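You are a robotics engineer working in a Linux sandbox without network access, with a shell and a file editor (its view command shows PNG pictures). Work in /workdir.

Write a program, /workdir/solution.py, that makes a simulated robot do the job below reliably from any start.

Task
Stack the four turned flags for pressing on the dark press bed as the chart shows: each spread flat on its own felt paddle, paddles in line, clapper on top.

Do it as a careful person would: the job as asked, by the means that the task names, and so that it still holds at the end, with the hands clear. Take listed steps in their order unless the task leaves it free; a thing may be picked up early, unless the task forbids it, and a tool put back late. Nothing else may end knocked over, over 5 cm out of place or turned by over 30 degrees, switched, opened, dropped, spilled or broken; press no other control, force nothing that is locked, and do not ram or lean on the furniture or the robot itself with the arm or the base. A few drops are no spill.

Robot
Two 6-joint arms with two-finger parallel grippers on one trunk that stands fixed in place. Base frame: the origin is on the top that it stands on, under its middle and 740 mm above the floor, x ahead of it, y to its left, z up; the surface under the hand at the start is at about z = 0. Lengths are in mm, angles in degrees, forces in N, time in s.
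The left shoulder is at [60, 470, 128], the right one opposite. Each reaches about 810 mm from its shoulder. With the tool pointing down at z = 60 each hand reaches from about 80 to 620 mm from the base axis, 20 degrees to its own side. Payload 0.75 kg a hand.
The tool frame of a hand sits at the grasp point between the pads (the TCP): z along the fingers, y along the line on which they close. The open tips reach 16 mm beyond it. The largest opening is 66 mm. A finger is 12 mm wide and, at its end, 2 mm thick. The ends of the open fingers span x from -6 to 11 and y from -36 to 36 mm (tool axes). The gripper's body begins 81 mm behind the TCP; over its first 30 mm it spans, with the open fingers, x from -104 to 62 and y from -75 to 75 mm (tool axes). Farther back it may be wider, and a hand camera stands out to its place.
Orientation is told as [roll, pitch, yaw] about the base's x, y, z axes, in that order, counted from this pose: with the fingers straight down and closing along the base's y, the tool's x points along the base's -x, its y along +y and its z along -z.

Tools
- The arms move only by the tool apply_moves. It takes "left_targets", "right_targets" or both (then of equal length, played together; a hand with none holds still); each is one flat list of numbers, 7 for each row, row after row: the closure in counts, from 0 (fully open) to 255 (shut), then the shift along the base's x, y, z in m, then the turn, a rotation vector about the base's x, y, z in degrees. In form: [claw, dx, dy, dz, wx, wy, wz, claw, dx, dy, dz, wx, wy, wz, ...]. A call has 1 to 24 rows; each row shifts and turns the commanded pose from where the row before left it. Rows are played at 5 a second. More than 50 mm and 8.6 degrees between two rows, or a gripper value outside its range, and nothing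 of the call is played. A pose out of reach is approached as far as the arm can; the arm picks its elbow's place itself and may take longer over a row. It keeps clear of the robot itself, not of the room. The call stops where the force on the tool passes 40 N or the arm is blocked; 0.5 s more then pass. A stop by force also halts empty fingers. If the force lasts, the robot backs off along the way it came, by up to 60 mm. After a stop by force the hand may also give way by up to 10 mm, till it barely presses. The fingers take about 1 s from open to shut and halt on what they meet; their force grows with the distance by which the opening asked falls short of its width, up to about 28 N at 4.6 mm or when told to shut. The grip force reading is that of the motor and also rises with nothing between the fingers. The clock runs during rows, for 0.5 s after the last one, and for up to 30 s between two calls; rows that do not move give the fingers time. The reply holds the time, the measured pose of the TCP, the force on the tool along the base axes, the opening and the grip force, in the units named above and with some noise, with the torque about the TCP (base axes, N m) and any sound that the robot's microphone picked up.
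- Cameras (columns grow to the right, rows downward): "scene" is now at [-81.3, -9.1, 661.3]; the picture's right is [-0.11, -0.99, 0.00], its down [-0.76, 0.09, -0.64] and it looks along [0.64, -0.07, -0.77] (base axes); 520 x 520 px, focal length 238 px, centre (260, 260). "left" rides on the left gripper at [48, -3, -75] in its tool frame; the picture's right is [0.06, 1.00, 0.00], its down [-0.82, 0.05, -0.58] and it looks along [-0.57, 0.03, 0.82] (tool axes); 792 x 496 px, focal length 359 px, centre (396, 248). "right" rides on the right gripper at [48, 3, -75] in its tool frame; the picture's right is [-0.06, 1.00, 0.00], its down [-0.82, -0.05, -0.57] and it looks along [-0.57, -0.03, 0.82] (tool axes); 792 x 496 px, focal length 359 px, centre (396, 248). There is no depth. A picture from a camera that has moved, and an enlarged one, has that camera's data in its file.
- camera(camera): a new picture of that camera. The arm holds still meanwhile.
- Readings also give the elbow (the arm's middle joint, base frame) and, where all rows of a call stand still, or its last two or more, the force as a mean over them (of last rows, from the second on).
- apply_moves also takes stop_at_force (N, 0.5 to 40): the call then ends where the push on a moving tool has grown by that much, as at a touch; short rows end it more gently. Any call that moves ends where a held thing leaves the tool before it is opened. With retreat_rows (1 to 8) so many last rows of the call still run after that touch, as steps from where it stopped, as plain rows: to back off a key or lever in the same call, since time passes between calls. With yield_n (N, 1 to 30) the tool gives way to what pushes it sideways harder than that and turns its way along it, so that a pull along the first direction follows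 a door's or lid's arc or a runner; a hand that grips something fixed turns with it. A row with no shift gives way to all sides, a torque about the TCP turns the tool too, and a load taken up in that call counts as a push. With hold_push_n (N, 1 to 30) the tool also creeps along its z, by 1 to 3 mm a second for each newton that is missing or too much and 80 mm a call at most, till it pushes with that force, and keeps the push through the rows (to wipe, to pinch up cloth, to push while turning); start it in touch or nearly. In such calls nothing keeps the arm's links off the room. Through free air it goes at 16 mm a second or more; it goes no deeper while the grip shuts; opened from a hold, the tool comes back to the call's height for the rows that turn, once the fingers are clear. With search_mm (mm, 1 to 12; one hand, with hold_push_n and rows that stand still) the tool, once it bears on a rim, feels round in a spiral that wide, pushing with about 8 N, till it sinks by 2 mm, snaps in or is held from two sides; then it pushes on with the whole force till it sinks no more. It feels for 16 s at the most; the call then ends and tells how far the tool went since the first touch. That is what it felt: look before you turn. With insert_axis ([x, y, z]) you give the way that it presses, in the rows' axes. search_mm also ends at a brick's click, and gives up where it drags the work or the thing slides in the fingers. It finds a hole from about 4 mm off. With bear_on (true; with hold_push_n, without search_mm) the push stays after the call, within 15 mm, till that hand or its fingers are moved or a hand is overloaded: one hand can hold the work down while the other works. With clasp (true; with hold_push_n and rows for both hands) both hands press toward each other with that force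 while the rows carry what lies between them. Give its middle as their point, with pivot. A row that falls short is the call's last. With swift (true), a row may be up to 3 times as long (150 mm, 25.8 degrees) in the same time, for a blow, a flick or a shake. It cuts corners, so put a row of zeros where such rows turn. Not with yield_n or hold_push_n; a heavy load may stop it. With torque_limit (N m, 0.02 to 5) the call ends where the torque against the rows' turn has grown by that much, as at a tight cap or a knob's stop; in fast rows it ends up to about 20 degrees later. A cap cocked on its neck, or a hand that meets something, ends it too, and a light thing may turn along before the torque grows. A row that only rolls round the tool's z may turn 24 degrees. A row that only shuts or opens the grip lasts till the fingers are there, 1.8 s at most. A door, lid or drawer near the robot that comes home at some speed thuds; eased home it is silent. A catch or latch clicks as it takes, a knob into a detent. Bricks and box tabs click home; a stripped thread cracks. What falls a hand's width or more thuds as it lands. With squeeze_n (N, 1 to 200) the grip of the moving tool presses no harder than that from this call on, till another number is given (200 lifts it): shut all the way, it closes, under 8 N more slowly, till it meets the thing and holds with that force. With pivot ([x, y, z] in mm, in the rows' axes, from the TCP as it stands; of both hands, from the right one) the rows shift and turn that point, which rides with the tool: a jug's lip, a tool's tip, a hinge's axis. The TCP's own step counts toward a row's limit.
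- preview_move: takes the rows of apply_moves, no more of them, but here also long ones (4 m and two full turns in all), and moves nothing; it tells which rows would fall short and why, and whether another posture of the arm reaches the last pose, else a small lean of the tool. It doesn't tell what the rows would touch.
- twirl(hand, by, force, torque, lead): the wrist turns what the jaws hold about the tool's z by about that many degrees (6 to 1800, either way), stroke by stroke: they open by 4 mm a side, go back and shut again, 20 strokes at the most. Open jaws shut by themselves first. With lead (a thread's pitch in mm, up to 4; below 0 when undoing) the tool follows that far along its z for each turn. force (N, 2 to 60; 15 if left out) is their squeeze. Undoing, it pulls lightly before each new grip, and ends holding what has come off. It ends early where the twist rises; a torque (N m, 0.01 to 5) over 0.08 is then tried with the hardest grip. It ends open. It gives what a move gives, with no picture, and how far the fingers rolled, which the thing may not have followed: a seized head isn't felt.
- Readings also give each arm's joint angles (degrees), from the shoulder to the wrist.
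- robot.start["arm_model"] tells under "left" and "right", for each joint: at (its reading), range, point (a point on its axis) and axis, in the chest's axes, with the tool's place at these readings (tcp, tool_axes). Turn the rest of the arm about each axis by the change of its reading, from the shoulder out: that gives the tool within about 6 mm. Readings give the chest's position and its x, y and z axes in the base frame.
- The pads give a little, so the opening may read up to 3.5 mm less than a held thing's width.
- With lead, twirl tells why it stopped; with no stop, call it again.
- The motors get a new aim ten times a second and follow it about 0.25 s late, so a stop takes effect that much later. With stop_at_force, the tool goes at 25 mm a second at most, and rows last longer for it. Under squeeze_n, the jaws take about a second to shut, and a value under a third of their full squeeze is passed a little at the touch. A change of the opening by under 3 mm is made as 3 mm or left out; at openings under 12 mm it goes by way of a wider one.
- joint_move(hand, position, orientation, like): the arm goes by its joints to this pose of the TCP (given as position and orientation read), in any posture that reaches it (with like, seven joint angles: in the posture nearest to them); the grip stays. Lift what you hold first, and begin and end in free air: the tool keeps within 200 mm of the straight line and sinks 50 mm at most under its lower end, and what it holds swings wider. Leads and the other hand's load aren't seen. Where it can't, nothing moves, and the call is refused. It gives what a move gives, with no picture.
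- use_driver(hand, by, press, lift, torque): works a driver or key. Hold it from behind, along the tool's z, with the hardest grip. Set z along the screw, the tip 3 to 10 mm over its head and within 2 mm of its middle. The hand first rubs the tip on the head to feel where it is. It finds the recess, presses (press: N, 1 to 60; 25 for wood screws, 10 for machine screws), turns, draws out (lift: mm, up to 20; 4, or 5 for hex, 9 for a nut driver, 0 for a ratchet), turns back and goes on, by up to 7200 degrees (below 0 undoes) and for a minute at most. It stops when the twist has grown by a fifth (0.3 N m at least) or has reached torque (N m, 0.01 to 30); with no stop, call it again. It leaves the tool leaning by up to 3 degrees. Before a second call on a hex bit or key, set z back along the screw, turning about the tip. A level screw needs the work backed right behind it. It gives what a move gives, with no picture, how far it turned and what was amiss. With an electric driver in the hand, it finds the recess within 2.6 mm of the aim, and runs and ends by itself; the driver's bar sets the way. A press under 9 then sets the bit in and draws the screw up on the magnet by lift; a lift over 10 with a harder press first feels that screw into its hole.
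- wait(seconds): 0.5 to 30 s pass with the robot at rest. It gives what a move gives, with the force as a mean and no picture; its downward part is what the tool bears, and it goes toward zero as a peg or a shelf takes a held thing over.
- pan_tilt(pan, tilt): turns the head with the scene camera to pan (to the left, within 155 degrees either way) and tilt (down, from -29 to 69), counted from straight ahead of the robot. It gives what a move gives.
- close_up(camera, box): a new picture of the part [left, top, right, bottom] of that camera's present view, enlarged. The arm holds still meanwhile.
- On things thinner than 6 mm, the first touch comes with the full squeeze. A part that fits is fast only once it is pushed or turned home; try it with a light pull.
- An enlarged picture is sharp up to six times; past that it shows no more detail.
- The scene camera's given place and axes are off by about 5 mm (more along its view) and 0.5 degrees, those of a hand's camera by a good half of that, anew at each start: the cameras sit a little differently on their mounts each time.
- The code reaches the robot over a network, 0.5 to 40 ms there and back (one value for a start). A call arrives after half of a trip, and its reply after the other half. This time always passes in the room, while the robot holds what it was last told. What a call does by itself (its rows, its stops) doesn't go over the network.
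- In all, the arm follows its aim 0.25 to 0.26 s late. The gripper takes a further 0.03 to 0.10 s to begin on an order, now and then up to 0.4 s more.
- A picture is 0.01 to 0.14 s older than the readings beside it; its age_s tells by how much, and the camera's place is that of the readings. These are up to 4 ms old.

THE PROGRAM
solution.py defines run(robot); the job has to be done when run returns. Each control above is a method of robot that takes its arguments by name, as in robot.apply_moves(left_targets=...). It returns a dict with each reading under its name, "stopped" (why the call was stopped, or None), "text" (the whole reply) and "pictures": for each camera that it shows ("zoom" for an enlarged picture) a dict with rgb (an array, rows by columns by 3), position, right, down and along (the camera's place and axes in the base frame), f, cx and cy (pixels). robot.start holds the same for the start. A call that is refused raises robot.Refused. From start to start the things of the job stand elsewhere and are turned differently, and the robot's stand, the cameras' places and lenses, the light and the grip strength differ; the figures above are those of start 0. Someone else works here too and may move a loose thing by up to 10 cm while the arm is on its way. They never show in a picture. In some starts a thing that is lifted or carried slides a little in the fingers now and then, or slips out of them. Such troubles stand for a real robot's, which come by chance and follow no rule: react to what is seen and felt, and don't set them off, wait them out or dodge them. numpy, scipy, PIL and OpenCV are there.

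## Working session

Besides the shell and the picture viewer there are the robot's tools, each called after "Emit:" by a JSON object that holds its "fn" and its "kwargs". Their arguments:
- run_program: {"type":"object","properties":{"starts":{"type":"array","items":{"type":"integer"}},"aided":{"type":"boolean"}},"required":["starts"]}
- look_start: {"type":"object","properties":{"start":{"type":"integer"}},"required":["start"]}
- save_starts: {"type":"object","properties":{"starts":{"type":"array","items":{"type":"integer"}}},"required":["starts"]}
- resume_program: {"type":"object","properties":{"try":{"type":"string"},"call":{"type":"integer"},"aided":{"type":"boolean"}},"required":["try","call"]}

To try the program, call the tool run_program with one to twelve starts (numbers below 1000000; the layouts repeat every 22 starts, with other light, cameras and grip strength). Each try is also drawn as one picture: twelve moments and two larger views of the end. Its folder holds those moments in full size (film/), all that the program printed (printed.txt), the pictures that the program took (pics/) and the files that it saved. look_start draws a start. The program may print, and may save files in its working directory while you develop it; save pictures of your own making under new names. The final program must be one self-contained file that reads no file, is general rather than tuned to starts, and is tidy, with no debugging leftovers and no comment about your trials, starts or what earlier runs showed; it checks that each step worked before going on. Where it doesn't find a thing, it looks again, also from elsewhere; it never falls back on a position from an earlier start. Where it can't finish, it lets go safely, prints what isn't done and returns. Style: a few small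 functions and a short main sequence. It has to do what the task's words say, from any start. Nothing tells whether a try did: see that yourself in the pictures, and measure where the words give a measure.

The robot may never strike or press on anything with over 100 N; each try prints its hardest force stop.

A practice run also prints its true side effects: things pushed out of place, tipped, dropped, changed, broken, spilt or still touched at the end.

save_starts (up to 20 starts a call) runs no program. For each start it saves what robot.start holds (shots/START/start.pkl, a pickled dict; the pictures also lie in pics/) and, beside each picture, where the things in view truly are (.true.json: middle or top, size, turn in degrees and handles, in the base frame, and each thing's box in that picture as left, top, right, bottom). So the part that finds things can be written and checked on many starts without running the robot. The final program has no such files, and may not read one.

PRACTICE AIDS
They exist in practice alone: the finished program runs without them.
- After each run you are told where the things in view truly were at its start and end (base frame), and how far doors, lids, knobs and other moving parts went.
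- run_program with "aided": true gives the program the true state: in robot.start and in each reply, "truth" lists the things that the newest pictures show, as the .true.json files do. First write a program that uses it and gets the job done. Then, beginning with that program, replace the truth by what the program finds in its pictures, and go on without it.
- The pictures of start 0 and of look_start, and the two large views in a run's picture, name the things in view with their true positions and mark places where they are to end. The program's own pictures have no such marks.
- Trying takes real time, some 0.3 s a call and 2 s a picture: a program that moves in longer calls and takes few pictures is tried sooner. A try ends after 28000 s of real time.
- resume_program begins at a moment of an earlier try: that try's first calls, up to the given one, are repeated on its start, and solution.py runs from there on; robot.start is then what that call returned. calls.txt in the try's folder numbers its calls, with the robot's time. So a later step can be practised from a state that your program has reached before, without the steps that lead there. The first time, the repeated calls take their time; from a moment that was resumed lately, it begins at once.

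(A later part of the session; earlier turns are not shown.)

```bash
cd /workdir && cat src/c_arm.py src/d_cell.py
```

```text
# ---------------------------------------------------------------- arms

JOINTS = [0, 1, 3, 4, 5, 6]                           # the joints that move, of the seven read
SAG = np.array([0, 1.0, 0.35, 0, 0, 0])               # how far gravity draws each past its aim
PLAY = np.array([0.12, 0.8, 0.4, 0.15, 0.18, 0.12])   # how far friction holds each back
JOINT_DOUBT = np.array([0.5, 0.6, 0.6, 2, 1.2, 3])    # how far a joint may be from its reading
DRIFT = np.array([3, 3, 2.5, 0.35, 0.35, 0.35])       # what that leaves unexplained, per 300 mm
ELBOW_ROOM = 513                                      # beyond this y an elbow is too near the side wall
WIDEST = 66
TIPS = pose(z=16)                                     # the hand, seen from between its fingertips
FINGER = np.array([*product((-6, 5), (0, 3), [-16]), *product((-21, 22), (5.5, 38), [42])])
RACK = np.array([*product((-25, 28), (7, 60), (43, 60))])
BODY = np.array([*product((-62, 20, 104), (-75, 0, 75), [81]), *product((-70, -40), (-20, 20), [60])])


def moving_parts(gap):
    """The corners of both fingers and of the racks that carry them."""
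    return np.array([(part + (0, gap / 2, 0)) * (1, side, 1) for part in (FINGER, RACK) for side in (-1, 1)])


def fingertip_error(picture, mount):
    """How far from their given place the open fingertips appear to the hand's camera."""
    view, brightness = View(picture, np.eye(4), mount), cv2.GaussianBlur(picture["rgb"], (0, 0), 0.8).max(2)
    corners, rays = np.array([[-6, -33, -16], [-6, 33, -16]]), []
    for side, (column, row) in zip((-1, 1), view.project(corners).astype(int) - (45, 35)):
        window = brightness[row:row + 95, column:column + 90]
        dark = np.uint8(window < min(0.45 * np.percentile(window, 85), 75))
        labels = cv2.connectedComponents(cv2.morphologyEx(dark, cv2.MORPH_OPEN, np.ones((2, 2))))[1]
        rows, columns = np.nonzero(labels == np.bincount(labels[labels > 0], minlength=1).argmax())
        tip = (rows + side * columns / 2).argmin()
        rays.append(mount[:3, :3] @ [*((column + columns[tip], row + rows[tip]) - view.centre) / view.focus, 1])
    depths = np.linalg.lstsq(np.c_[-rays[0], rays[1]], corners[1] - corners[0], rcond=None)[0]
    return mount[:3, 3] + depths @ rays / 2 - corners.mean(0)


class Arm:
    """One arm: its kinematics, moves that allow for friction, and its true pose as seen."""

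    def __init__(self, robot, side):
        self.robot, self.side = robot, side
        model, chest = robot.start["arm_model"][side], robot.start["chest position"]
        self.home, self.limits, self.axes, self.pivots = (
            np.array(model[key], float)[JOINTS] for key in ("at", "range", "axis", "point"))
        self.axes /= norm(self.axes, axis=1)[:, None]
        self.pivots += chest
        self.at_home = self.read_pose(robot.start)
        self.mount = inv(self.at_home) @ camera_pose(robot.start["pictures"][side])
        self.tip_errors = [fingertip_error(robot.start["pictures"][side], self.mount)]
        self.no_go = []                        # poses of which it has fallen short
        self.load = self.origin = None         # what it holds, and where that lay
        self.grip = self.first_grip = None     # the hand's pose on the load, now and when taken
        self.opening, self.way = WIDEST, np.array([0, 1, 1, 0, 0, 0])
        self.error = np.zeros(12)    # of each joint, then of the hand as a twist
        self.doubt = self.first_doubt = spread(*JOINT_DOUBT, 5, 5, 5, 0.4, 0.4, 0.4)
        self.read(robot.start)
        self.forget_aim()

    def read_pose(self, reply):
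        roll, pitch, yaw = reply[self.side + "_orientation"]
        return pose(*reply[self.side + "_position"], yaw, pitch, roll)

    def read(self, reply):
        self.joints = np.array(reply[self.side + "_joint angles"])[JOINTS]
        self.gap, self.squeeze = reply[self.side + "_finger_gap"], reply[self.side + "_finger_force"]
        self.support = reply[self.side + "_contact_force"][2]
        self.refine(self.read_pose(reply))

    def refine(self, hand):
        joints = self.solve(hand, self.joints)
        if abs(joints - self.joints).max() < 2:
            self.joints = joints

    @property
    def holding(self):
        return self.gap > 0.9 and self.squeeze > 1.2

    def forward(self, joints):
        """The hand's pose at these joint angles, and its twist for one degree of each."""
        chain, axes, pivots = np.eye(4), [], []
        for axis, pivot, angle in zip(self.axes, self.pivots, joints - self.home):
            axes.append(chain[:3, :3] @ axis)
            pivots.append(apply(chain, pivot))
            turn = rotation(axis * angle)
            chain = chain @ frame(pivot - turn @ pivot, turn)
        hand = chain @ self.at_home
        return hand, np.c_[np.radians(np.cross(axes, hand[:3, 3] - pivots)), axes].T

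    def elbow(self, joints):
        waist, shoulder = (rotation(axis * angle) for axis, angle in zip(self.axes, (joints - self.home)[:2]))
        return self.pivots[1] + waist @ shoulder @ (self.pivots[2] - self.pivots[1])

    def solve(self, hand, joints):
        for _ in range(15):
            now, jacobian = self.forward(joints)
            step = np.linalg.lstsq(jacobian, between(now, hand), rcond=None)[0]
            joints = joints + np.clip(step, -25, 25)
            if abs(step).max() < 0.01:
                return joints
        return np.full(6, np.nan)

    def pose_at(self, joints):
        """Where the hand truly is at these readings, going by what its camera has seen."""
        return nudged(self.forward(joints + self.error[:6])[0], self.error[6:])

    @property
    def pose(self):
        return self.pose_at(self.joints)

    def joints_for(self, hand, margin=(1, 1, 4, 1, 1, 1)):
        """The readings at which the hand truly has this pose, or None if it is out of reach."""
        x, y, z = apply(hand, (0, 0, 200)) - self.pivots[1]
        if norm((x, y, z)) > 630:
            return None
        bearing = np.degrees(np.arctan2(y, x))
        waist, roll = self.axes[0, 2] * np.array([bearing, wrapped(bearing - heading(hand))])
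        joints = self.solve(nudged(hand, -self.error[6:]), np.array([waist, 15, 80, 0, 85, roll])) - self.error[:6]
        joints[5] = wrapped(joints[5])
        inside = (joints > self.limits[:, 0] + margin) & (joints < self.limits[:, 1] - margin)
        return joints if inside.all() else None

    def view(self):
        picture = self.robot.camera(camera=self.side)["pictures"][self.side]
        self.refine(camera_pose(picture) @ inv(self.mount))
        if self.gap > WIDEST - 1:
            self.tip_errors.append(fingertip_error(picture, self.mount))
        errors = [error for error in self.tip_errors if norm(error) < 16] or [np.zeros(3)]
        view = View(picture, self.pose, pose(*-np.median(errors, 0)) @ self.mount)
        for part in moving_parts(self.gap):
            view.mask(apply(self.pose, part))
        return view

    @property
    def error_effect(self):
        return np.c_[self.forward(self.joints)[1], np.eye(6)]

    @property
    def pose_doubt(self):
        return self.error_effect @ self.doubt @ self.error_effect.T

    def learn(self, correction, remaining):
        """Put a correction of the hand's pose down to errors of the joints (a Kalman step)."""
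        gain = self.doubt @ self.error_effect.T @ inv(self.pose_doubt)
        self.doubt = self.doubt - gain @ (self.pose_doubt - remaining) @ gain.T
        self.error = self.error + gain @ correction

    def forget_aim(self):
        """Estimate the commanded joints anew, after the robot has changed them by itself."""
        self.aim = self.joints - SAG + PLAY * self.way

    def play(self, twists, **options):
        """Play rows of shifts and turns; a stop is trouble."""
        rows = [[round(255 * (1 - self.opening / WIDEST)), *twist[:3] / 1000, *twist[3:]] for twist in twists]
        for first in range(0, len(rows), 24):
            targets = {self.side + "_targets": np.ravel(rows[first:first + 24]).tolist()}
            reply = self.robot.apply_moves(**targets, **options)
            self.read(reply)
            if reply["stopped"]:
                self.forget_aim()
                raise Trouble(f"the {self.side} arm was stopped: {reply['stopped']}")

    def line(self, start, hand, stride=30, pivot=(0, 0, 0)):
        """Joint angles that take a point of the hand along a straight line, gently at both ends."""
        goal = self.joints_for(hand)
        if goal is None:
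            return None
        first, last = (apply(self.forward(joints)[0], pivot) for joints in (start, goal))
        change, path = goal - start, []
        count = int(max(norm(last - first) / stride, norm([change[0] - change[5], *change[3:5] / 2]) / 5.5)) + 1
        for part in (1 - np.cos(np.linspace(0, np.pi, count + 1)[1:])) / 2:
            axes = self.forward(start + part * change)[0][:3, :3]
            path.append(self.solve(frame(first + part * (last - first) - axes @ pivot, axes), start + part * change))
        if np.isnan(path).any() or max(self.elbow(one)[1] for one in path) > max(ELBOW_ROOM, self.elbow(start)[1] + 2):
            return None
        return path

    def follow(self, hand, stride, pivot=(0, 0, 0), **options):
        """Play a line to the pose, each joint aimed past its friction; returns the joints' miss."""
        path = self.line(self.joints, hand, stride, pivot)
        if path is None:
            raise Trouble(f"the {self.side} arm can't reach {hand[:3, 3].round()}")
        twists, last = [], self.joints
        for joints in path:
            moving = abs(joints - last) > 0.12
            self.way, last = np.where(moving, np.sign(joints - last), self.way), np.where(moving, joints, last)
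            aim = np.where(moving, joints - SAG + PLAY * self.way, self.aim)
            twist, self.aim = between(self.forward(self.aim)[0], self.forward(aim)[0]), aim
            parts = int(max(norm(twist[:3]) / 49, norm(twist[3:]) / 8.5)) + 1
            twists += [twist / parts] * parts
        travelled = sum(norm(twist[:3]) / 300 + norm(twist[3:]) / 90 for twist in twists)
        self.doubt = self.doubt + travelled * spread(*np.zeros(6), *DRIFT)
        self.play(twists, **options)
        return self.joints - path[-1]

    def move(self, hand, stride=30, within=12, pivot=(0, 0, 0)):
        """Go straight to the pose, and correct what is left down to about `within` mm."""
        for _ in range(4):
            lag = self.follow(hand, stride, pivot)
            self.aim = self.aim + 0.6 * lag.clip(-1.5, 1.5)
            miss = between(self.pose, hand)
            miss = max(norm(miss[:3]), 2.5 * norm(miss[3:]))
            if miss > 20:
                self.forget_aim()
                self.no_go.append(hand)
                raise Trouble(f"the {self.side} arm fell short of {hand[:3, 3].round()}")
            if miss < within:
                return

    def touch_down(self, hand, force):
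        """Sink onto a pose in short steps until something bears the hand, then push steadily."""
        self.move(raised(hand, 11), 8, within=1.5)
        free = min(self.support, 5)
        for height in range(6, -11, -2):
            self.follow(raised(hand, height), 4)
            if self.support > max(free, 3) + 3:
                break
        self.press(force, 4)

    def press(self, force, rows):
        """Hold a steady push on what is below."""
        before = self.pose
        self.play([np.zeros(6)] * rows, hold_push_n=force, insert_axis=[0, 0, -1])
        self.aim = self.solve(raised(self.forward(self.aim)[0], (self.pose - before)[2, 3]), self.aim)

    def fingers(self, opening):
        if opening != self.opening:
            self.opening = opening
            self.play([np.zeros(6)])


# ---------------------------------------------------------------- knowing where things are

WORK_AREA = (90, 530, -640, 600)    # least and greatest x, least and greatest y
SCENE_DOUBT = spread(4, 4, 6, 0.5, 0.5, 0.3)
IN_HAND = spread(1, 0.4, 0.8, 0.3, 2, 0.4)
HOVER = 75
# Poses that are easily mistaken for each other.
ALIKE = {"paddle": [pose(), pose(yaw=180)], "clapper": [pose(), pose(yaw=90)], "board": [pose(y=y) for y in range(-16, 17, 8)]}
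# A flag's print: its two hues against the table's, and the spread of its brightness.
PRINTS = dict(deer=(-0.07, -0.1, 0.4), holly=(0.75, 1.5, 0.08), star=(-0.27, -0.16, 0.04), forest=(-0.25, -0.28, 0.64))
# Hand poses from which to look for what the scene camera doesn't show.
LOOKOUTS = [("right", pose(370, -500, 130, 90)), ("right", pose(260, -500, 130, 90)), ("right", pose(200, -330, 220)),
            ("right", pose(200, -60, 220)), ("left", pose(200, 170, 220)), ("left", pose(300, 400, 220))]


def has_print(view, flag, things):
    """Whether the view shows this flag's own print inside its outline."""
    inner = apply(flag.pose, np.vstack([flag.shape.rim * part for part in (0.3, 0.5, 0.6, 0.7, 0.8, 0.85)]))
    outer = apply(flag.pose, np.vstack([points + 4 * normal for points, normal in flag.shape.lines]))
    inner, outer = (points[view.shows(points + (0, 0, 1), things)] for points in (inner, outer))
    if min(len(inner), len(outer)) < 6:
        return False
    table = np.median(sample(view.colours, view.project(outer)) - ground(things, outer, flag.place[2] - 7)[1], 0)
    colours = sample(view.colours, view.project(inner)) - table
    seen = (*np.median(colours, 0)[:2], np.ptp(np.percentile(colours[:, 2], (20, 90))))
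    unlike = {name: norm(np.subtract(expected, seen)) for name, expected in PRINTS.items()}
    return min(unlike, key=unlike.get) == flag.kind and unlike[flag.kind] < (0.8 if flag.kind == "holly" else 0.25)


def levelled(thing, things, eye, limit):
    """The thing's pose, laid flat on what is below it if it is well supported and tilts less than the limit."""
    heights = ground(things, apply(thing.pose, [*product((-8, 8), (-8, 8), [0])]), thing.place[2] - 3)[0]
    if not thing.shape.boxes or np.ptp(heights) > 1 or tilt(thing.pose) > limit or abs(thing.place[2] - heights[0]) > 8:
        return thing.pose
    ray = thing.place - eye
    return pose(*thing.place + ray * (heights[0] - thing.place[2]) / ray[2], heading(thing.pose))


def plausible(view, thing, things, height):
    """Whether enough of the thing's outline is seen, in its own colours and on some support."""
    least, share = (200, 0.4) if thing.kind == "board" else (20 if thing.shape.give == 1 else 36, 0.65)
    if thing.matched < max(least, share * thing.shown):
        return False
    if thing.kind in PRINTS:
        return abs(ground(things, thing.place, height - 7)[0] - height) < 4 and has_print(view, thing, things)
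    return -15 < ground(things, thing.place)[0] - height < 8


def find(view, things, kind, height, area=WORK_AREA, count=1, camera_doubt=STEADY, shape=None):
    """Up to `count` things of a kind that the view shows in the area, at about this height."""
    found, carrier = [], view.carrier
    for start in candidates(view, things, shape or SHAPES[kind], height, area, count + 2):
        tries = [Thing(kind, start @ other, shape) for other in ALIKE.get(kind, [pose()])]
        for thing in tries:
            slack = FLAT if kind in (*CHART_ORDER, "board") else FREE
            thing.pose = fit(view, things + found + [thing], {thing: slack}, camera_doubt)[2][thing]
            view.carrier = carrier
        thing = max(tries, key=lambda one: 3 * one.matched - one.shown)
        taken = any(norm(other.place - thing.place) < 45 for other in things + found if other.kind == kind)
        if not taken and plausible(view, thing, things, height):
            thing.pose = levelled(thing, things, view.eye, 4)
            found.append(thing)
    return sorted(found, key=lambda one: one.shown - 2 * one.matched)[:count]


def around(place, radius):
    return place[0] - radius, place[0] + radius, place[1] - radius, place[1] + radius


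def usual_slack(thing):
    return KNOWN if tilt(thing.pose) < 0.8 else FREE / 4


class Cell:
    """The robot, and what it knows of the things in front of it."""

    def __init__(self, robot):
        self.robot, self.right, self.left = robot, Arm(robot, "right"), Arm(robot, "left")
        self.board = self.bed = self.scene_camera = self.tiles = None
        self.stack = []    # what has been put on the bed for good, lowest first
        self.loose = []
        self.pinched, self.bed_pushed = set(), 0

    @property
    def things(self):
        return [thing for thing in (self.board, self.bed) if thing] + self.stack + self.loose

    def besides(self, thing):
        return [other for other in self.things if other is not thing]

    @property
    def top(self):
        """The uppermost rigid part of the stack."""
        return [thing for thing in (self.bed, *self.stack) if thing.shape.boxes][-1]

    def overview(self):
        """The work area as the scene camera sees it, joined from three enlarged pictures."""
        if self.tiles is None:
            self.robot.pan_tilt(pan=0, tilt=58)
            picture = self.robot.camera(camera="scene")["pictures"]["scene"]
            self.scene_camera = camera_pose(picture)
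            pixels = View(picture, self.scene_camera, np.eye(4)).project([*product((140, 530), (-610, 590), [0])])
            size = int(max(np.ptp(pixels, axis=0) / (3, 1))) + 1
            left, top = ((pixels.min(0) + pixels.max(0)) / 2 - (1.5 * size, size / 2)).astype(int).tolist()
            self.tiles = [[left + k * size, top, left + (k + 1) * size, top + size] for k in range(3)]
        tiles = [self.robot.close_up(camera="scene", box=box)["pictures"]["zoom"] for box in self.tiles]
        rgb = tiles[0]["rgb"] * 1.0
        for tile in tiles[1:]:
            rgb = np.hstack([rgb, tile["rgb"] * np.median((rgb[:, -1] + 1) / (tile["rgb"][:, 0] + 1.0), 0)])
        return View({**tiles[0], "rgb": rgb}, self.scene_camera, np.eye(4))

    def survey(self):
        """Find everything anew with the scene camera."""
        self.park(self.left)
        self.park(self.right)
        view, first, self.loose = self.overview(), self.board is None, []
        if first:
            self.find_board(view)
        self.find_stack(view)
        for kind in ("paddle", "clapper", *CHART_ORDER):
            self.find_loose(view, kind)
        if first:
            slacks = {thing: usual_slack(thing) / 4 + spread(7, 7, 0, 0, 0, 1) for thing in self.things}
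            self.adopt(fit(view, self.things, slacks, SCENE_DOUBT)[2])
            self.scene_camera = view.carrier

    def find_board(self, view):
        """Find the board, and by its known size correct the scene camera's given pose."""
        for board in find(view, [], "board", 0, camera_doubt=SCENE_DOUBT):
            board.pose = fit(view, [board], {board: spread(15, 15, 0.1, 0.03, 0.03, 4)}, SCENE_DOUBT)[2][board]
            self.board = board
        if self.board is None:
            raise Trouble("the board is not to be seen")

    def in_place(self, view, thing):
        seen = fit(view, self.things, {thing: FLAT})[2][thing]
        return thing.confirmed and norm(between(thing.pose, seen)) < 7

    def find_stack(self, view):
        """Find the bed, carry the stack along if the bed has moved, and strike off what is not on it."""
        if not (self.stack and self.in_place(view, self.bed)):
            beds = find(view, [self.board] + self.stack, "bed", 12)
            if not beds:
                raise Trouble("the press bed is not to be seen")
            now, self.bed = beds[0].pose, self.bed or beds[0]
            now = now @ pose(yaw=90 * round(wrapped(heading(self.bed.pose) - heading(now)) / 90))
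            for thing in self.stack:
                thing.pose = now @ inv(self.bed.pose) @ thing.pose
            self.bed.pose = now
        while self.stack and not (self.in_place(view, self.stack[-1]) and self.in_place(view, self.top)):
            self.stack.pop()

    def find_loose(self, view, kind, area=WORK_AREA):
        """Find what is missing of a kind: on the board, on the table, or on top of something else."""
        levels = [(12, area), (0, area)] + [
            (thing.place[2] + thing.shape.boxes[0][3] - 2 * (kind in PRINTS), around(thing.place, 130))
            for thing in dict.fromkeys((self.top, self.bed, *self.loose)) if thing.kind in ("bed", "paddle")]
        shape = CREASED[kind] if kind in self.pinched else None
        for height, where in levels:
            if missing := (4 if kind == "paddle" else 1) - sum(thing.kind == kind for thing in self.things):
                self.loose += find(view, self.things, kind, height, where, missing, shape=shape)

    def nearest(self, kind, place):
        """The loose thing of a kind that is nearest to a place; the hands look for it if none is known."""
        for side, lookout in (*LOOKOUTS, (None, None)):
            if known := [thing for thing in self.loose if thing.kind == kind]:
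                return min(known, key=lambda thing: norm(thing.place - place))
            if side:
                self.travel(arm := getattr(self, side), lookout)
                self.find_loose(self.look(arm), kind, around(apply(lookout, (100, 0, 0)), 220))
        raise Trouble(f"no {kind} is to be seen")

    def adopt(self, poses):
        """Take over fitted poses; what lay flat keeps its height."""
        for thing, seen in poses.items():
            if thing.confirmed:
                thing.pose = seen if tilt(thing.pose) > 0.8 else pose(*seen[:2, 3], thing.place[2], heading(seen))

    def look(self, arm, target=None):
        """Take a picture with the hand; correct by it the poses of the arm and of the things near it."""
        view = arm.view()
        if arm.load:
            self.see_load(arm, view)
        slacks = {thing: usual_slack(thing) for thing in self.besides(arm.load) if thing.kind not in self.pinched}
        slacks[self.top] = FLAT
        others = [thing for thing in slacks if thing is not target]
        if target in slacks:
            slacks[target] = FREE if target.shape.boxes else FLAT
        for doubt in (arm.doubt, arm.doubt + arm.first_doubt / 4, arm.doubt + arm.first_doubt):
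            arm.doubt, view.carrier = doubt, arm.pose
            correction, remaining, poses = fit(view, self.things, slacks, arm.pose_doubt)
            if sum(thing.matched for thing in others) >= 0.45 * sum(thing.shown for thing in others) - 10:
                break
        else:
            raise Trouble(f"the {arm.side} hand's picture doesn't show things where they were")
        arm.learn(correction, remaining)
        self.adopt({thing: poses[thing] for thing in others[1:] if norm(thing.place - arm.pose[:3, 3]) < 220})
        if target and target not in slacks:    # a pinched flag has shrunk: it is no measure of distance
            poses = fit(view, self.things, {target: FLAT})[2]
        if target and target.confirmed and target.shape.boxes:
            target.pose = poses[target]
        elif target:
            self.adopt({target: poses[target]})
        return view

    def see_load(self, arm, view):
        """Measure by its felt how a paddle sits between the pads, which let it slide and swing but not twist."""
        load, axes = arm.load, arm.pose[:3, :3]
        load.pose = arm.pose @ inv(arm.grip)
        if load.kind != "paddle":
            return
        felt = Thing("felt", arm.pose @ inv(arm.first_grip))
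        lever = felt.place - apply(arm.pose, (0, 0, -16))
        effect = np.block([[axes, np.radians(np.cross(axes.T, lever)).T], [0 * axes, axes]])
        for scale in (1, 12):
            seen = fit(view, [felt], {felt: scale * effect @ IN_HAND @ effect.T})[2][felt]
            load.matched, load.shown = felt.matched, felt.shown
            if felt.confirmed:
                load.pose, arm.grip = seen, inv(seen) @ arm.pose
                return
        raise Trouble("the paddle has slipped in the fingers")

    def locate(self, arm, thing):
        """Bring a thing's pose up to date with the hand's camera; returns how far it changed."""
        before, others = thing.pose, self.besides(thing)
        view = self.look(arm, thing)
        if not thing.confirmed:
            found = find(view, others, thing.kind, thing.place[2], around(thing.place, 125), shape=thing.shape)
            if not found:
                raise Trouble(f"the {thing.kind} is not where it was")
            thing.pose = found[0].pose
        thing.pose = levelled(thing, others, view.eye, 2.5)
        return norm(between(before, thing.pose))

    def height_along(self, start, end, width, but=None):
        """The highest thing within some width of a straight way."""
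        return ground(self.besides(but), np.linspace(start[:3, 3], end[:3, 3], 30), margin=width)[0].max()

    def travel(self, arm, hand):
        """Take the empty hand to a pose, over whatever stands on the way and with the other arm clear."""
        if hand[1, 3] * arm.pivots[1, 1] < 400 * 470:
            self.park(self.left if arm is self.right else self.right)
        here = arm.pose
        if norm(between(here, hand)[[0, 1, 5]]) > 20:
            safe = self.height_along(here, hand, 70) + 45
            for end in (here, hand):
                if end[2, 3] < safe - 5:
                    arm.move(raised(end, safe - end[2, 3]))
        if arm.line(arm.joints, hand) is None:
            arm.move(pose(360, (here[1, 3] + hand[1, 3]) / 2, 200))
        arm.move(hand)

    def park(self, arm):
        rest = pose(340, np.sign(arm.pivots[1, 1]) * 450, 290)
        if norm(between(arm.pose, rest)) > 40:
            self.travel(arm, rest)

    def approach(self, arm, thing, grip):
        """Bring the open hand close over a grip on the thing; False if the thing turns out to have moved."""
        for height, allowed in ((HOVER, 20), (25, 8)):
            self.travel(arm, thing.pose @ grip @ pose(z=height))
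            arm.fingers(WIDEST)
            if self.locate(arm, thing) > allowed:
                return False
        return True
```

```bash
cd /workdir && cat src/e_task.py; cat dev/hook.py
```

```text
# ---------------------------------------------------------------- choosing how to take things

HOLDS = {"paddle": (-82, 3, 30), "clapper": (0, 36, 26)}   # the fingertips' x and z on it, its width there
PINCH = 30                                                 # the opening that gathers a fold of a flag
PINCHES = [pose(10, yaw=turn) @ TIPS for turn in (90, -90)]
COMFORT = (5, 5, 26, 5, 5, 4)                              # how far plans stay from the joints' limits
POSTS = ((60, 470, 82), (60, -470, 82), (0, 10, 60))       # the robot's own columns: x, y, radius
GUARD = np.array([(62 * np.cos(angle), 100 * np.sin(angle), 40) for angle in np.radians(range(0, 360, 15))]
                 + [(50 * np.cos(angle), 50 * np.sin(angle), 0) for angle in np.radians(range(0, 360, 30))])
MOST_PUSH = 42                                             # the bed has to stay within 50 of its place


def in_room(cell, hand, points):
    """Whether the hand with these points of it stays off the wall, the chart and the robot's own columns."""
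    points = apply(hand, points)
    x, y, z = apply(inv(cell.board.pose), points).T
    return y.max() < 530 and (x - z / 5).max() < 185 and all(
        norm(part[:, :2] - post[:2], axis=1).min() > post[2] - spare
        for post in POSTS for part, spare in ((apply(hand, GUARD), 0), (points, 22)))


def hand_points(gap):
    parts = moving_parts(gap)
    blends = [share * parts[:, None] + (1 - share) * parts[:, :, None] for share in (0.2, 0.4)]
    return np.vstack([np.reshape(blends, (-1, 3)), BODY])


def has_room(cell, thing, hand, gap):
    """Whether the hand, at work on a thing, touches nothing else."""
    points = apply(hand, hand_points(gap))
    return in_room(cell, hand, hand_points(gap)) and (points[:, 2] > ground(cell.besides(thing), points, margin=4)[0] - 3).all()


def fits(cell, thing, where, margin):
    """Whether the thing, put there, would keep a margin to the others."""
    there = Thing(thing.kind, where, thing.shape)
    return all(np.min(one.distance(other.rim), initial=99) > margin
               for neighbour in cell.besides(thing)[1:] for one, other in ((there, neighbour), (neighbour, there)))


def carrying(cell, thing, start, goal):
    """A thing's poses over start and goal, high enough to pass over what lies between."""
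    height = max(cell.height_along(start, goal, 100, thing), start[2, 3]) + (20 if thing.kind in HOLDS else 65)
    return [raised(where, height - where[2, 3]) for where in (start, goal)]


def effort(cell, arm, thing, start, grip, goal):
    """How awkward it is for an arm to take a thing by this grip from start to goal; inf if it can't."""
    gap = HOLDS[thing.kind][2] + 24 if thing.kind in HOLDS else PINCH
    hands = [where @ grip for where in (start, goal, *carrying(cell, thing, start, goal))]
    joints = [arm.joints_for(hand, COMFORT) for hand in hands + [hand @ pose(z=HOVER) for hand in hands[:2]]]
    if any(one is None for one in joints) or not all(has_room(cell, thing, hand, gap) for hand in hands[:2]):
        return np.inf
    if max(arm.elbow(one)[1] for one in joints) > ELBOW_ROOM - 6:
        return np.inf
    if any(norm(between(hand, failed) * (1, 1, 0.2, 3, 3, 1)) < 20 for hand in hands for failed in arm.no_go):
        return np.inf
    path = arm.line(joints[2], hands[3], pivot=inv(grip)[:3, 3])
    points = np.vstack([BODY, apply(inv(grip), thing.shape.rim)])
    if path is None or not all(in_room(cell, arm.pose_at(one), points) for one in path):
        return np.inf
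    return len(path) + tilt(grip) - grip[0, 0]


def grips(thing, lean):
    """The hand's poses on a thing in which it can take it, leaning by so much."""
    if thing.kind in PRINTS:
        return PINCHES
    x, z, _ = HOLDS[thing.kind]
    tips = pose(x - lean / 5 * (thing.kind == "paddle"), 0, z + lean / 15)
    return [tips @ pose(yaw=turn, pitch=pitch) @ TIPS for turn, pitch in product((0, 180), {lean, -lean})]


def best_way(cell, arm, thing, start, goals):
    """The easiest grip and goal for an arm, or None."""
    for lean in (0, 12, 24, 35) if thing.kind in HOLDS else [0]:
        ways = list(product(grips(thing, lean), goals))
        efforts = [effort(cell, arm, thing, start, *way) for way in ways]
        if min(efforts) < np.inf:
            return ways[np.argmin(efforts)]
    return None


def plan_move(cell, thing, goals):
    """Arm, grip and goal: straight onto the stack, or else to a free place that the right arm reaches."""
    if way := best_way(cell, cell.right, thing, thing.pose, goals):
        return cell.right, *way
    arms = [arm for arm in (cell.left, cell.right) if best_way(cell, arm, thing, thing.pose, [thing.pose])]
    spots = product(range(200, 400, 20), range(-100, 101, 20), (0, 90, -90, 180)) if arms and thing.kind in HOLDS else []
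    for x, y, yaw in sorted(spots, key=lambda spot: np.hypot(spot[0] - 60, 470 + abs(spot[1])) + abs(spot[2]) / 3):
        spot = pose(x, y, 12, yaw) @ pose(-HOLDS[thing.kind][0])
        if cell.board.distance(spot[:3, 3])[0] < -50 and fits(cell, thing, spot, 15):
            for arm in arms:
                way = best_way(cell, arm, thing, thing.pose, [spot])
                if way and best_way(cell, cell.right, thing, spot, goals):
                    return arm, *way
    return None


def lies_free(cell, thing, where):
    """Whether the thing, slid there, would be well supported and apart from the others."""
    rim = apply(where, thing.shape.rim)
    if thing.kind in HOLDS:
        return cell.board.distance(where[:3, 3])[0] < -25 and fits(cell, thing, where, 4)
    apart = all(norm(rim[:, None] - other.rim, axis=2).min() > 8 for other in cell.loose if other is not thing)
    return apart and np.ptp(ground(cell.things, rim, margin=12)[0]) < 1 and has_room(cell, thing, where @ PINCHES[0], PINCH + 20)


def plan_slide(cell, thing):
    """Arm, touch and goal to slide a thing that can't be taken where it lies to the nearest place where it can."""
    if thing.kind in PRINTS:
        points = thing.shape.rim[::3] * 0.7
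        points = points[np.argsort(-cell.bed.distance(apply(thing.pose, points))[0])[:3]]
    else:
        points = [(0, 0, thing.shape.boxes[-1][3] + 0.7 * (thing.kind == "paddle"))]
    touches = [pose(*point, turn) @ TIPS for point in points for turn in range(0, 360, 30)]
    for distance, angle in product(range(10, 111, 10), range(0, 360, 15)):
        enough, goal = (pose(*apply(pose(yaw=angle), (way, 0, 0))) @ thing.pose for way in (distance, distance + 12))
        for arm in (cell.right, cell.left) if lies_free(cell, thing, goal) else ():
            if all(best_way(cell, arm, thing, where, [where]) for where in (enough, goal)):
                efforts = [effort(cell, arm, thing, thing.pose, touch, goal) for touch in touches]
                if min(efforts) < np.inf:
                    return arm, touches[np.isfinite(efforts).argmax()], goal
    raise Trouble(f"no hand can get at the {thing.kind}")


# ---------------------------------------------------------------- handling

def take_hold(arm, thing, grip, least_gap, most_gap):
    if not least_gap < arm.gap < most_gap:
        raise Trouble(f"the fingers didn't get hold of the {thing.kind}")
    held = inv(thing.pose) @ arm.pose
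    if thing.kind in HOLDS:    # the pads have drawn it in line
        held = frame(held[:3, 3] * (1, 0, 1), grip[:3, :3])
    arm.load, arm.origin, arm.grip, arm.first_grip = thing, thing.pose, held, held


def check_load(cell, arm):
    if not arm.holding:
        raise Trouble(f"the {arm.load.kind} has slipped out of the fingers")
    cell.look(arm)


def carry(cell, arm, goal):
    """Lift the load and take it over a goal."""
    start, end = carrying(cell, arm.load, arm.pose @ inv(arm.grip), goal)
    arm.move(start @ arm.grip, 15)
    check_load(cell, arm)
    arm.move(end @ arm.grip, 20, pivot=inv(arm.grip)[:3, 3])


def lift_off(arm):
    arm.move(arm.pose @ pose(z=60), 15)
    arm.fingers(WIDEST)


def let_go(arm):
    """Open the fingers just enough, and lift them off."""
    arm.fingers(HOLDS[arm.load.kind][2] + 20 if arm.load and arm.load.kind in HOLDS else max(PINCH, arm.opening))
    arm.load = None
    lift_off(arm)


def set_down(cell, arm, goal):
    """Carry the load to a goal, given as a function, and leave it there. A flag lands tip first."""
    thing = arm.load
    carry(cell, arm, goal() @ pose(-30 * (thing.kind in PRINTS)))
    check_load(cell, arm)
    if thing.kind in PRINTS:
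        arm.move(goal() @ pose(6, z=20) @ arm.grip, 8, within=2.5)
        arm.follow(raised(goal(), 2) @ arm.grip, 4)
    else:
        arm.move(raised(goal(), 14) @ arm.grip, 8, within=1.5)
        check_load(cell, arm)
        arm.touch_down(raised(goal(), -2) @ arm.grip, 2)
    thing.pose = goal()
    let_go(arm)
    cell.locate(arm, thing)


def move_rigid(cell, arm, thing, grip, goal):
    """Pick up a paddle or the clapper and set it down at a goal."""
    width = HOLDS[thing.kind][2]
    if cell.approach(arm, thing, grip):
        arm.fingers(width + 24)
        arm.move(thing.pose @ grip, 10, within=2)
        arm.fingers(0)
        take_hold(arm, thing, grip, width - 5, width + 5)
        set_down(cell, arm, goal)


def move_flag(cell, arm, flag, grip, goal):
    """Pinch up a fold of a flag and lay the flag down at a goal."""
    if cell.approach(arm, flag, grip):
        arm.fingers(PINCH)
        arm.touch_down(flag.pose @ grip, 5)
        cell.pinched.add(flag.kind)
        arm.opening, flag.shape = 0, CREASED[flag.kind]
        arm.press(5, 5)
        take_hold(arm, flag, grip, 0.8, 10)
        set_down(cell, arm, goal)


def slide(cell, arm, thing, touch, goal):
    """Slide a thing to a goal under the fingertips."""
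    opening, force = (0, 3) if thing.kind in PRINTS else (44, 5)
    if cell.approach(arm, thing, touch):
        arm.fingers(opening)
        arm.touch_down(thing.pose @ touch, force)
        arm.follow(goal @ inv(thing.pose) @ arm.pose, 6, hold_push_n=force)
        thing.pose = goal
        lift_off(arm)
        cell.locate(arm, thing)


def pat_down(cell, arm, paddle):
    """Press on a paddle that the crease of the flag below still holds up."""
    touch = min((pose(15, 0, 10.7, turn) @ TIPS for turn in range(0, 360, 90)),
                key=lambda one: effort(cell, arm, paddle, paddle.pose, one, paddle.pose))
    if cell.approach(arm, paddle, touch):
        arm.fingers(PINCH)
        arm.touch_down(paddle.pose @ touch, 6)
        arm.press(6, 10)
        lift_off(arm)
        cell.locate(arm, paddle)


def shift_bed(cell):
    """Push the bed a little farther onto the board if it might tip, or if it lies over flags."""
    arm, bed = cell.right, cell.bed
    free = [flag for flag in cell.loose if flag.kind in PRINTS and has_room(cell, flag, flag.pose @ PINCHES[0], PINCH)]
    if len(free) == 4 and cell.board.distance(bed.place)[0] < -30:
        return
    inward = cell.board.place - bed.place
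    turn = max(range(0, 360, 90), key=lambda yaw: (bed.pose @ pose(yaw=yaw))[:3, 0] @ inward)
    push = 0
    while push + cell.bed_pushed < MOST_PUSH and fits(cell, bed, bed.pose @ pose(yaw=turn) @ pose(push + 2), 2):
        push += 2
    if push < 10:
        return
    if not cell.approach(arm, bed, pose(yaw=turn) @ pose(-120, z=8) @ TIPS):
        raise Trouble("the bed has moved")
    start = bed.pose
    side = pose(*bed.place[:2], 20, heading(bed.pose) + turn) @ pose(-95 - 8) @ TIPS
    arm.move(side @ pose(-15), 10, within=2)
    cell.bed_pushed += push
    arm.move(side @ pose(push), 6, within=4)
    arm.move(side @ pose(push - 15), 10)
    let_go(arm)
    cell.survey()
    if norm(bed.place - start[:3, 3]) < push / 2:
        cell.bed_pushed -= push / 2
        raise Trouble("the bed didn't give way")


# ---------------------------------------------------------------- the job

TRIES = 14
LAYERS = [kind for flag in CHART_ORDER for kind in ("paddle", flag)] + ["clapper"]


def seat(cell, kind, turn=0):
    """Where the next layer belongs: flags in the middle of the felt, the rest in line with what is below."""
    offset = pose(9, z=24) if cell.top is cell.bed else pose(16.7, z=10.7) if kind in PRINTS else pose(z=13)
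    return cell.top.pose @ offset @ pose(yaw=turn)


def seats(cell, kind):
    return [seat(cell, kind, turn) for turn in ((0, 180) if kind == "clapper" else (0,))]


def misfit(cell, thing):
    """How far a thing is from its seat along and about each axis, in shares of what is allowed."""
    shift, turn = ((14, 8), 20) if thing.kind in PRINTS else ((12, 12), 6) if cell.top is cell.bed else ((6, 5), 4)
    errors = [abs(between(np.eye(4), inv(where) @ thing.pose)) for where in seats(cell, thing.kind)]
    return min(errors, key=norm) / (*shift, 3, 2.5, 2.5, turn)


def bring(cell, thing):
    """Take one step that gets a thing nearer to its seat."""
    goals, off = seats(cell, thing.kind), misfit(cell, thing)
    if thing.kind == "paddle" and cell.stack and off[[0, 1, 5]].max() < 1 and off.max() < 3.5:
        return pat_down(cell, cell.right, thing)
    if not (plan := plan_move(cell, thing, goals)):
        arm, touch, goal = plan_slide(cell, thing)
        return slide(cell, arm, thing, touch, goal)
    arm, grip, goal = plan
    below = cell.top if any(goal is one for one in goals) else cell.board
    offset = inv(below.pose) @ goal
    (move_flag if thing.kind in PRINTS else move_rigid)(cell, arm, thing, grip, lambda: below.pose @ offset)


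def add_layer(cell, kind):
    """Bring the next thing onto the stack, until a look shows that it sits there."""
    thing = cell.nearest(kind, seat(cell, kind)[:3, 3])
    for _ in range(8):
        if misfit(cell, thing).max() < 1:
            cell.loose.remove(thing)
            cell.stack.append(thing)
            return
        bring(cell, thing)
    raise Trouble(f"the {kind} doesn't come to sit on the stack")


def make_safe(cell, arm):
    """Put back what the hand still holds, and lift the hand clear."""
    origin = arm.origin
    try:
        if arm.load and arm.holding:
            set_down(cell, arm, lambda: origin)
    except Trouble as trouble:
        print("While putting back:", trouble)
        if arm.load and arm.holding:
            arm.press(2, 20)
    if arm.pose[2, 3] < 220:
        let_go(arm)


def run(robot):
    cell = Cell(robot)
    for tries_left in reversed(range(TRIES)):
        try:
            for arm in (cell.left, cell.right):
                make_safe(cell, arm)
            cell.survey()
            if len(cell.stack) == len(LAYERS) or not tries_left:
                break
            if not cell.stack:
                shift_bed(cell)
            for kind in LAYERS[len(cell.stack):]:
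                add_layer(cell, kind)
        except (Trouble, robot.Refused) as trouble:
            print("Looking again:", trouble)
    missing = LAYERS[len(cell.stack):]
    print("Not stacked: " + ", ".join(missing) if missing else "The stack is complete.")


import pickle
np.set_printoptions(precision=1,suppress=True,linewidth=200)
SYM=dict(bed=90,clapper=180,board=180)
def true_things(r):
    T=[]
    for t in r.get('truth',[]):
        c=np.array(t['centre'],float); nm=t['name']
        if 'paddle' in nm: o=Thing('paddle',pose(c[0],c[1],c[2]-7,t['yaw']+90)@pose(18))
        elif 'bed' in nm: o=Thing('bed',pose(c[0],c[1],c[2]-12,t['yaw']))
        elif 'board' in nm: o=Thing('board',pose(c[0],c[1],0,t['yaw']+90))
        elif 'clapper' in nm: o=Thing('clapper',pose(c[0],c[1],c[2]-28,t['yaw']+90))
        elif 'flag' in nm:
            C=np.array(t['own_corners'][:3]); m=C.mean(0); d=m-C[2]; o=Thing(nm.split()[1],pose(m[0],m[1],m[2]-1,np.degrees(np.arctan2(d[1],d[0]))))
        else: continue
        o.raw=t; T.append(o)
    return T
class Log:
    def __init__(s,robot): s.r=robot; s.start=robot.start; s.Refused=robot.Refused; s.log=[('start',{},robot.start)]; s.last=robot.start; s.f=open('dev.txt','w'); s.T=true_things(robot.start); s.looks=[]
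    def __getattr__(s,n):
        def f(**k):
            r=getattr(s.r,n)(**k); s.log.append((n,k,r)); s.last=r if 'time_s' in r else s.last
            if r.get('pictures'): s.T=true_things(r)
            if r.get('stopped') or r.get('sound'): s.say('!!',r.get('stopped'),r.get('sound'))
            return r
        return f
    def say(s,*a): print(len(s.log)-1,'t%.0f'%s.last['time_s'],*a,file=s.f,flush=True)
    def save(s): pickle.dump(s.log,open('log.pkl','wb')); pickle.dump(s.looks,open('looks.pkl','wb'))
def brief(p): return '(%.0f %.0f %.0f|%.0f t%.1f)'%(*p[:3,3],heading(p),tilt(p))
def versus(rb,t):
    O=[o for o in rb.T if o.kind==t.kind]
    if not O: return ''
    o=min(O,key=lambda o:norm(o.place-t.place)); e=t.place-o.place
    return 'err[%.0f %.0f %.0f|%.0f] T%s %s'%(*e,wrapped(heading(t.pose)-heading(o.pose),SYM.get(t.kind,360)),o.raw.get('tilt',''),o.raw.get('lies_open',''))
def wrap(owner,name,after=None,before=None):
    old=owner[name] if isinstance(owner,dict) else getattr(owner,name)
    def new(*a,**k):
        c=before(*a,**k) if before else None
        try: r=old(*a,**k)
        except Trouble as e: LOG.say('  xx',name,e); raise
        if after: after(c,r,*a,**k)
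        return r
    owner.__setitem__(name,new) if isinstance(owner,dict) else setattr(owner,name,new)
def keep(c,arm,view,target):
    LOG.looks.append(dict(call=len(LOG.log)-1,side=arm.side,carrier=view.carrier,mount=view.mount,gap=arm.gap,target=c.things.index(target) if target in c.things else None,things=[(t.kind,t.pose,t.matched,t.shown) for t in c.things]))
def looked(p,v,c,arm,target=None):
    target=target or arm.load; keep(c,arm,v,target); O=c.besides(target)
    LOG.say('  look',arm.side[0],between(p,arm.pose),'%d/%d'%(sum(t.matched for t in O),sum(t.shown for t in O)),*([target.kind,'%d/%d'%(target.matched,target.shown),brief(target.pose),versus(LOG,target)] if target else []))
wrap(Cell,'look',looked,lambda c,arm,target=None:arm.pose)
wrap(Cell,'survey',lambda p,r,c:LOG.say('survey stack',len(c.stack),*[t.kind[:3]+brief(t.pose) for t in c.things]))
wrap(Arm,'move',lambda n,r,a,h,*x,**k:LOG.say('    move',a.side[0],brief(h),'n%d'%(len(LOG.log)-n),between(a.pose,h),'F',np.array(LOG.last[a.side+'_contact_force']).round()),lambda *a,**k:len(LOG.log))
wrap(Arm,'press',lambda n,r,a,*x,**k:LOG.say('    press',brief(a.pose),'gap',a.gap,'F',LOG.last[a.side+'_contact_force']))
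wrap(Arm,'follow',lambda n,r,a,h,st,*x,**k:LOG.say('      step',brief(h),between(a.pose,h)[:3],'Fz',a.support) if st==4 else 0)
G=globals()
for nm in ('move_rigid','move_flag','slide'):
    wrap(G,nm,None,lambda c,arm,t,g,goal,nm=nm:LOG.say(nm,arm.side,t.kind,brief(t.pose),'grip',brief(g),'to',brief(goal() if callable(goal) else goal)))
wrap(G,'take_hold',lambda p,r,arm,*a:LOG.say('  hold gap',arm.gap))
wrap(G,'check_load',lambda p,r,c,arm:LOG.say('  grip change',between(p,arm.grip),'gap',arm.gap),lambda c,arm:arm.grip)
wrap(G,'add_layer',lambda p,r,c,kind:LOG.say('DONE',kind,len(c.stack)))
wrap(G,'pat_down',None,lambda c,a,t:LOG.say('pat_down'))
wrap(G,'misfit',lambda p,r,c,t:LOG.say('  seated',r.max()<1,between(np.eye(4),inv(seat(c,t.kind))@t.pose)) if norm(t.place-c.top.place)<80 else 0)
def flagtruth(name):
    O=[t for t in LOG.T if t.kind==name]; P=[t for t in LOG.T if t.kind=='paddle']
    if not O or not P: return '?'
    o=O[0]; P=min(P,key=lambda t:norm(t.place-o.place+(0,0,13)))
    return '%s %s'%(apply(inv(P.pose),o.raw['own_corners'][:3]).round().astype(int).tolist(),o.raw['lies_open'])
wrap(Cell,'locate',lambda p,r,c,arm,t:LOG.say('  RES',t.kind,flagtruth(t.kind),'%d/%d'%(t.matched,t.shown)) if t.kind in PRINTS and t.place[2]>30 else 0)
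TRIES=6
_run=run
def run(robot):
    global LOG
    LOG=Log(robot)
    try: _run(LOG)
    except BaseException:
        import traceback; LOG.say(traceback.format_exc()); print('CRASH')
    finally:
        LOG.camera(camera='scene'); P=sorted([t for t in LOG.T if t.kind in('paddle','clapper')],key=lambda t:t.place[2])
        LOG.say('END',*['%s%s'%(t.kind[0],between(np.eye(4),inv(P[0].pose)@t.pose)[[0,1,2,5]].round().astype(int)) for t in P[1:]],*[n+flagtruth(n) for n in CHART_ORDER]); LOG.save()
```

```bash
cd /workdir && cat tmp/lays.py; python3 tmp/lays.py 024 032 | cut -c1-220; cat tmp/sum.sh; ls runs | tail -30; cat tmp/ed.py
```

```text
import re,sys,glob,numpy as np
for d in sorted(sum([glob.glob(f'/workdir/runs/{p}*') for p in sys.argv[1:]],[])):
    T=open(d+'/dev.txt').read().split('\n'); cur=None
    for l in T:
        if 'move_flag right' in l: cur=dict(p=[],s=[],g=[],name=l.split()[4],t=[])
        if cur is None: continue
        if m:=re.search(r't(\d+) +press \(\S+ \S+ (\S+)\|\S+ t(\S+)\) gap (\S+) F \[.*, (\S+)\]',l): cur['p'].append(m.groups())
        if m:=re.search(r'step \(\S+ \S+ (\S+)\|.*\[(.*)\] Fz (\S+)',l): cur['s'].append((m.group(1),m.group(2).split()[-1],m.group(3)))
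        if m:=re.search(r'grip change.*gap (\S+)',l): cur['g'].append(m.group(1))
        if (m:=re.search(r'RES \w+ (\[\[.*\]\]) (\S+)',l)) and len(cur['p'])>1:
            C=np.array(eval(m.group(1))); a,b=cur['p'][:2]
            print(d[-11:].strip('/s'),cur['name'][:2],'td',cur['s'][-2][0],cur['s'][-2][2],'z',a[1],b[1],'F',a[4],b[4],'T',int(b[0])-int(a[0]),'gap',b[3],cur['g'][-1:], 'rel',cur['s'][-1][1:],'=> len %.0f w %.0f'%(np.linalg.norm((C[:2].mean(0)-C[2])[:2]),np.linalg.norm((C[0]-C[1])[:2])),'base %.0f'%C[:2,0].mean(),'z',C[:,2],m.group(2)); cur=None
024_start2 de td 18 8.2 z 19 20 F 7.8 9.1 T 6 gap 4.0 ['3.0'] rel ('-0.4', '3.8') => len 84 w 72 base 48 z [14 18 13] 0.99
024_start2 ho td 20 7.5 z 20 20 F 10.2 9.2 T 6 gap 2.5 ['2.5'] rel ('-0.5', '3.2') => len 86 w 72 base 48 z [17 14 13] 1.0
024_start2 st td 16 10.1 z 19 19 F 5.4 8.0 T 7 gap 2.8 ['2.8'] rel ('-2.', '3.2') => len 88 w 75 base 45 z [26 26 26] 1.0
024_start3 de td 18 11.3 z 19 19 F 9.7 10.4 T 2 gap 2.1 ['2.0'] rel ('-3.4', '4.7') => len 85 w 69 base 42 z [15 13 12] 0.96
024_start3 st td 14 7.9 z 15 15 F 10.7 8.6 T 6 gap 3.1 ['2.9'] rel ('-2.3', '17.9') => len 94 w 74 base 46 z [15 13 13] 1.0
024_start5 de td 18 9.8 z 19 19 F 7.1 7.5 T 7 gap 3.4 ['3.4'] rel ('-0.2', '3.6') => len 96 w 72 base 48 z [12 14 12] 1.0
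024_start5 ho td 18 10.0 z 19 19 F 8.2 7.8 T 6 gap 3.4 ['3.4'] rel ('-0.', '3.3') => len 96 w 73 base 50 z [12 14 12] 1.0
024_start5 st td 18 7.5 z 19 19 F 10.2 8.8 T 3 gap 2.2 ['2.2'] rel ('-0.3', '3.7') => len 92 w 73 base 48 z [14 13 13] 1.0
024_start5 st td 91 7.3 z 92 92 F 9.9 8.1 T 3 gap 2.2 ['2.0'] rel ('-0.4', '4.0') => len 88 w 73 base 49 z [13 14 16] 1.0
024_start5 fo td 20 10.3 z 21 21 F 7.8 7.9 T 2 gap 1.6 ['1.6'] rel ('-0.2', '2.7') => len 94 w 65 base 50 z [12 25 13] 1.0
032_start0 de td 18 8.1 z 20 20 F 7.9 9.0 T 2 gap 5.1 ['2.4'] rel ('-3.2', '8.0') => len 81 w 63 base 50 z [16 16 12] 0.83
032_start18 de td 18 7.3 z 19 19 F 8.9 8.9 T 7 gap 2.4 ['2.4'] rel ('-0.7', '2.5') => len 86 w 72 base 46 z [17 13 13] 0.99
032_start18 ho td 20 10.5 z 20 20 F 7.3 9.8 T 7 gap 6.2 ['1.9'] rel ('-2.4', '6.6') => len 85 w 66 base 49 z [13 20 12] 0.92
032_start2 de td 18 10.4 z 20 20 F 8.5 9.1 T 6 gap 6.8 ['6.5'] rel ('0.4', '2.7') => len 95 w 74 base 52 z [13 13 13] 1.0
032_start2 ho td 20 10.7 z 20 20 F 8.8 11.1 T 2 gap 6.5 ['6.0'] rel ('-0.1', '3.8') => len 93 w 74 base 52 z [13 13 13] 1.0
032_start2 st td 18 7.2 z 19 19 F 7.7 9.0 T 2 gap 6.5 ['5.8'] rel ('0.4', '3.4') => len 98 w 76 base 50 z [14 14 15] 1.0
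032_start3 de td 16 12.3 z 19 19 F 6.1 8.3 T 6 gap 2.9 ['2.7'] rel ('-2.7', '4.2') => len 93 w 75 base 56 z [13 13 12] 1.0
032_start3 ho td 18 20.8 z 19 19 F 4.4 9.1 T 3 gap 2.3 ['2.2'] rel ('-2.7', '4.0') => len 87 w 72 base 49 z [13 13 13] 0.99
032_start3 st td 16 11.2 z 19 19 F 8.5 9.8 T 7 gap 3.2 ['2.0'] rel ('-2.4', '4.2') => len 86 w 65 base 46 z [20 19 13] 0.89
032_start3 fo td 20 16.9 z 21 21 F 7.4 10.5 T 2 gap 5.5 ['2.1'] rel ('-1.7', '4.2') => len 86 w 71 base 50 z [22 16 14] 0.96
032_start4 de td 16 9.4 z 19 19 F 9.2 7.9 T 2 gap 6.5 ['6.0'] rel ('0.1', '3.3') => len 94 w 74 base 50 z [13 13 13] 1.0
032_start4 ho td 18 15.1 z 19 19 F 4.8 9.4 T 7 gap 3.2 ['3.2'] rel ('1.6', '4.1') => len 97 w 74 base 41 z [13 14 13] 1.0
032_start4 st td 18 7.9 z 18 18 F 9.5 8.7 T 7 gap 3.2 ['3.1'] rel ('0.8', '5.2') => len 88 w 75 base 40 z [13 14 14] 1.0
032_start4 fo td 18 17.3 z 19 20 F 6.1 10.2 T 2 gap 6.5 ['6.1'] rel ('1.3', '1.0') => len 94 w 75 base 51 z [14 14 13] 1.0
032_start7 de td 18 13.8 z 20 20 F 6.4 8.8 T 3 gap 1.9 ['1.9'] rel ('-1.8', '4.7') => len 85 w 73 base 54 z [13 14 12] 0.97
032_start7 ho td 20 12.4 z 21 21 F 8.0 9.3 T 6 gap 6.1 ['1.9'] rel ('-2.6', '3.3') => len 86 w 60 base 50 z [13 13 13] 0.81
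032_start7 st td 12 17.8 z 17 17 F 6.5 9.6 T 7 gap 2.5 ['2.5'] rel ('-0.3', '4.0') => len 100 w 70 base 16 z [14 14 14] 1.0
032_start7 st td 91 14.0 z 94 94 F 5.5 9.3 T 6 gap 1.9 ['1.9'] rel ('1.5', '4.5') => len 97 w 63 base 48 z [23 31 14] 1.0
032_start7 fo td 22 10.6 z 22 22 F 9.7 9.3 T 6 gap 6.1 ['1.9'] rel ('-2.1', '5.4') => len 86 w 65 base 60 z [20 14 15] 0.91
#!/bin/bash
# brief account of runs
for d in /workdir/runs/$1*; do echo "== $(basename $d)"; grep -E "RES|xx|!!|Error|seated False|slide |pat_|shift" $d/dev.txt | grep -v "xx add_layer\|xx move_flag\|xx move_rigid" | uniq -f2 | cut -c1-${2:-120} | head -${3:-30}; grep DONE $d/dev.txt | tail -1; grep END $d/dev.txt; done
020_start9
021_start9
022_start12
022_start5
022_start9
023_start24
023_start25
023_start29
023_start30
023_start31
023_start32
023_start33
023_start34
024_start2
024_start3
024_start5
024_start7
025_start2
026_start3
027_start3
028_start3
029_start3
030_start3
031_start2
032_start0
032_start18
032_start2
032_start3
032_start4
032_start7
def sub(p,*pairs):
    p='/workdir/src/'+p; s=open(p).read()
    for a,b in pairs:
        assert s.count(a)==1,(p,a,s.count(a))
        s=s.replace(a,b)
    open(p,'w').write(s)
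def cut(p,start,end,new):
    p='/workdir/src/'+p; s=open(p).read(); a=s.index(start); b=s.index(end,a) if end else len(s)
    open(p,'w').write(s[:a]+new+s[b:])
```

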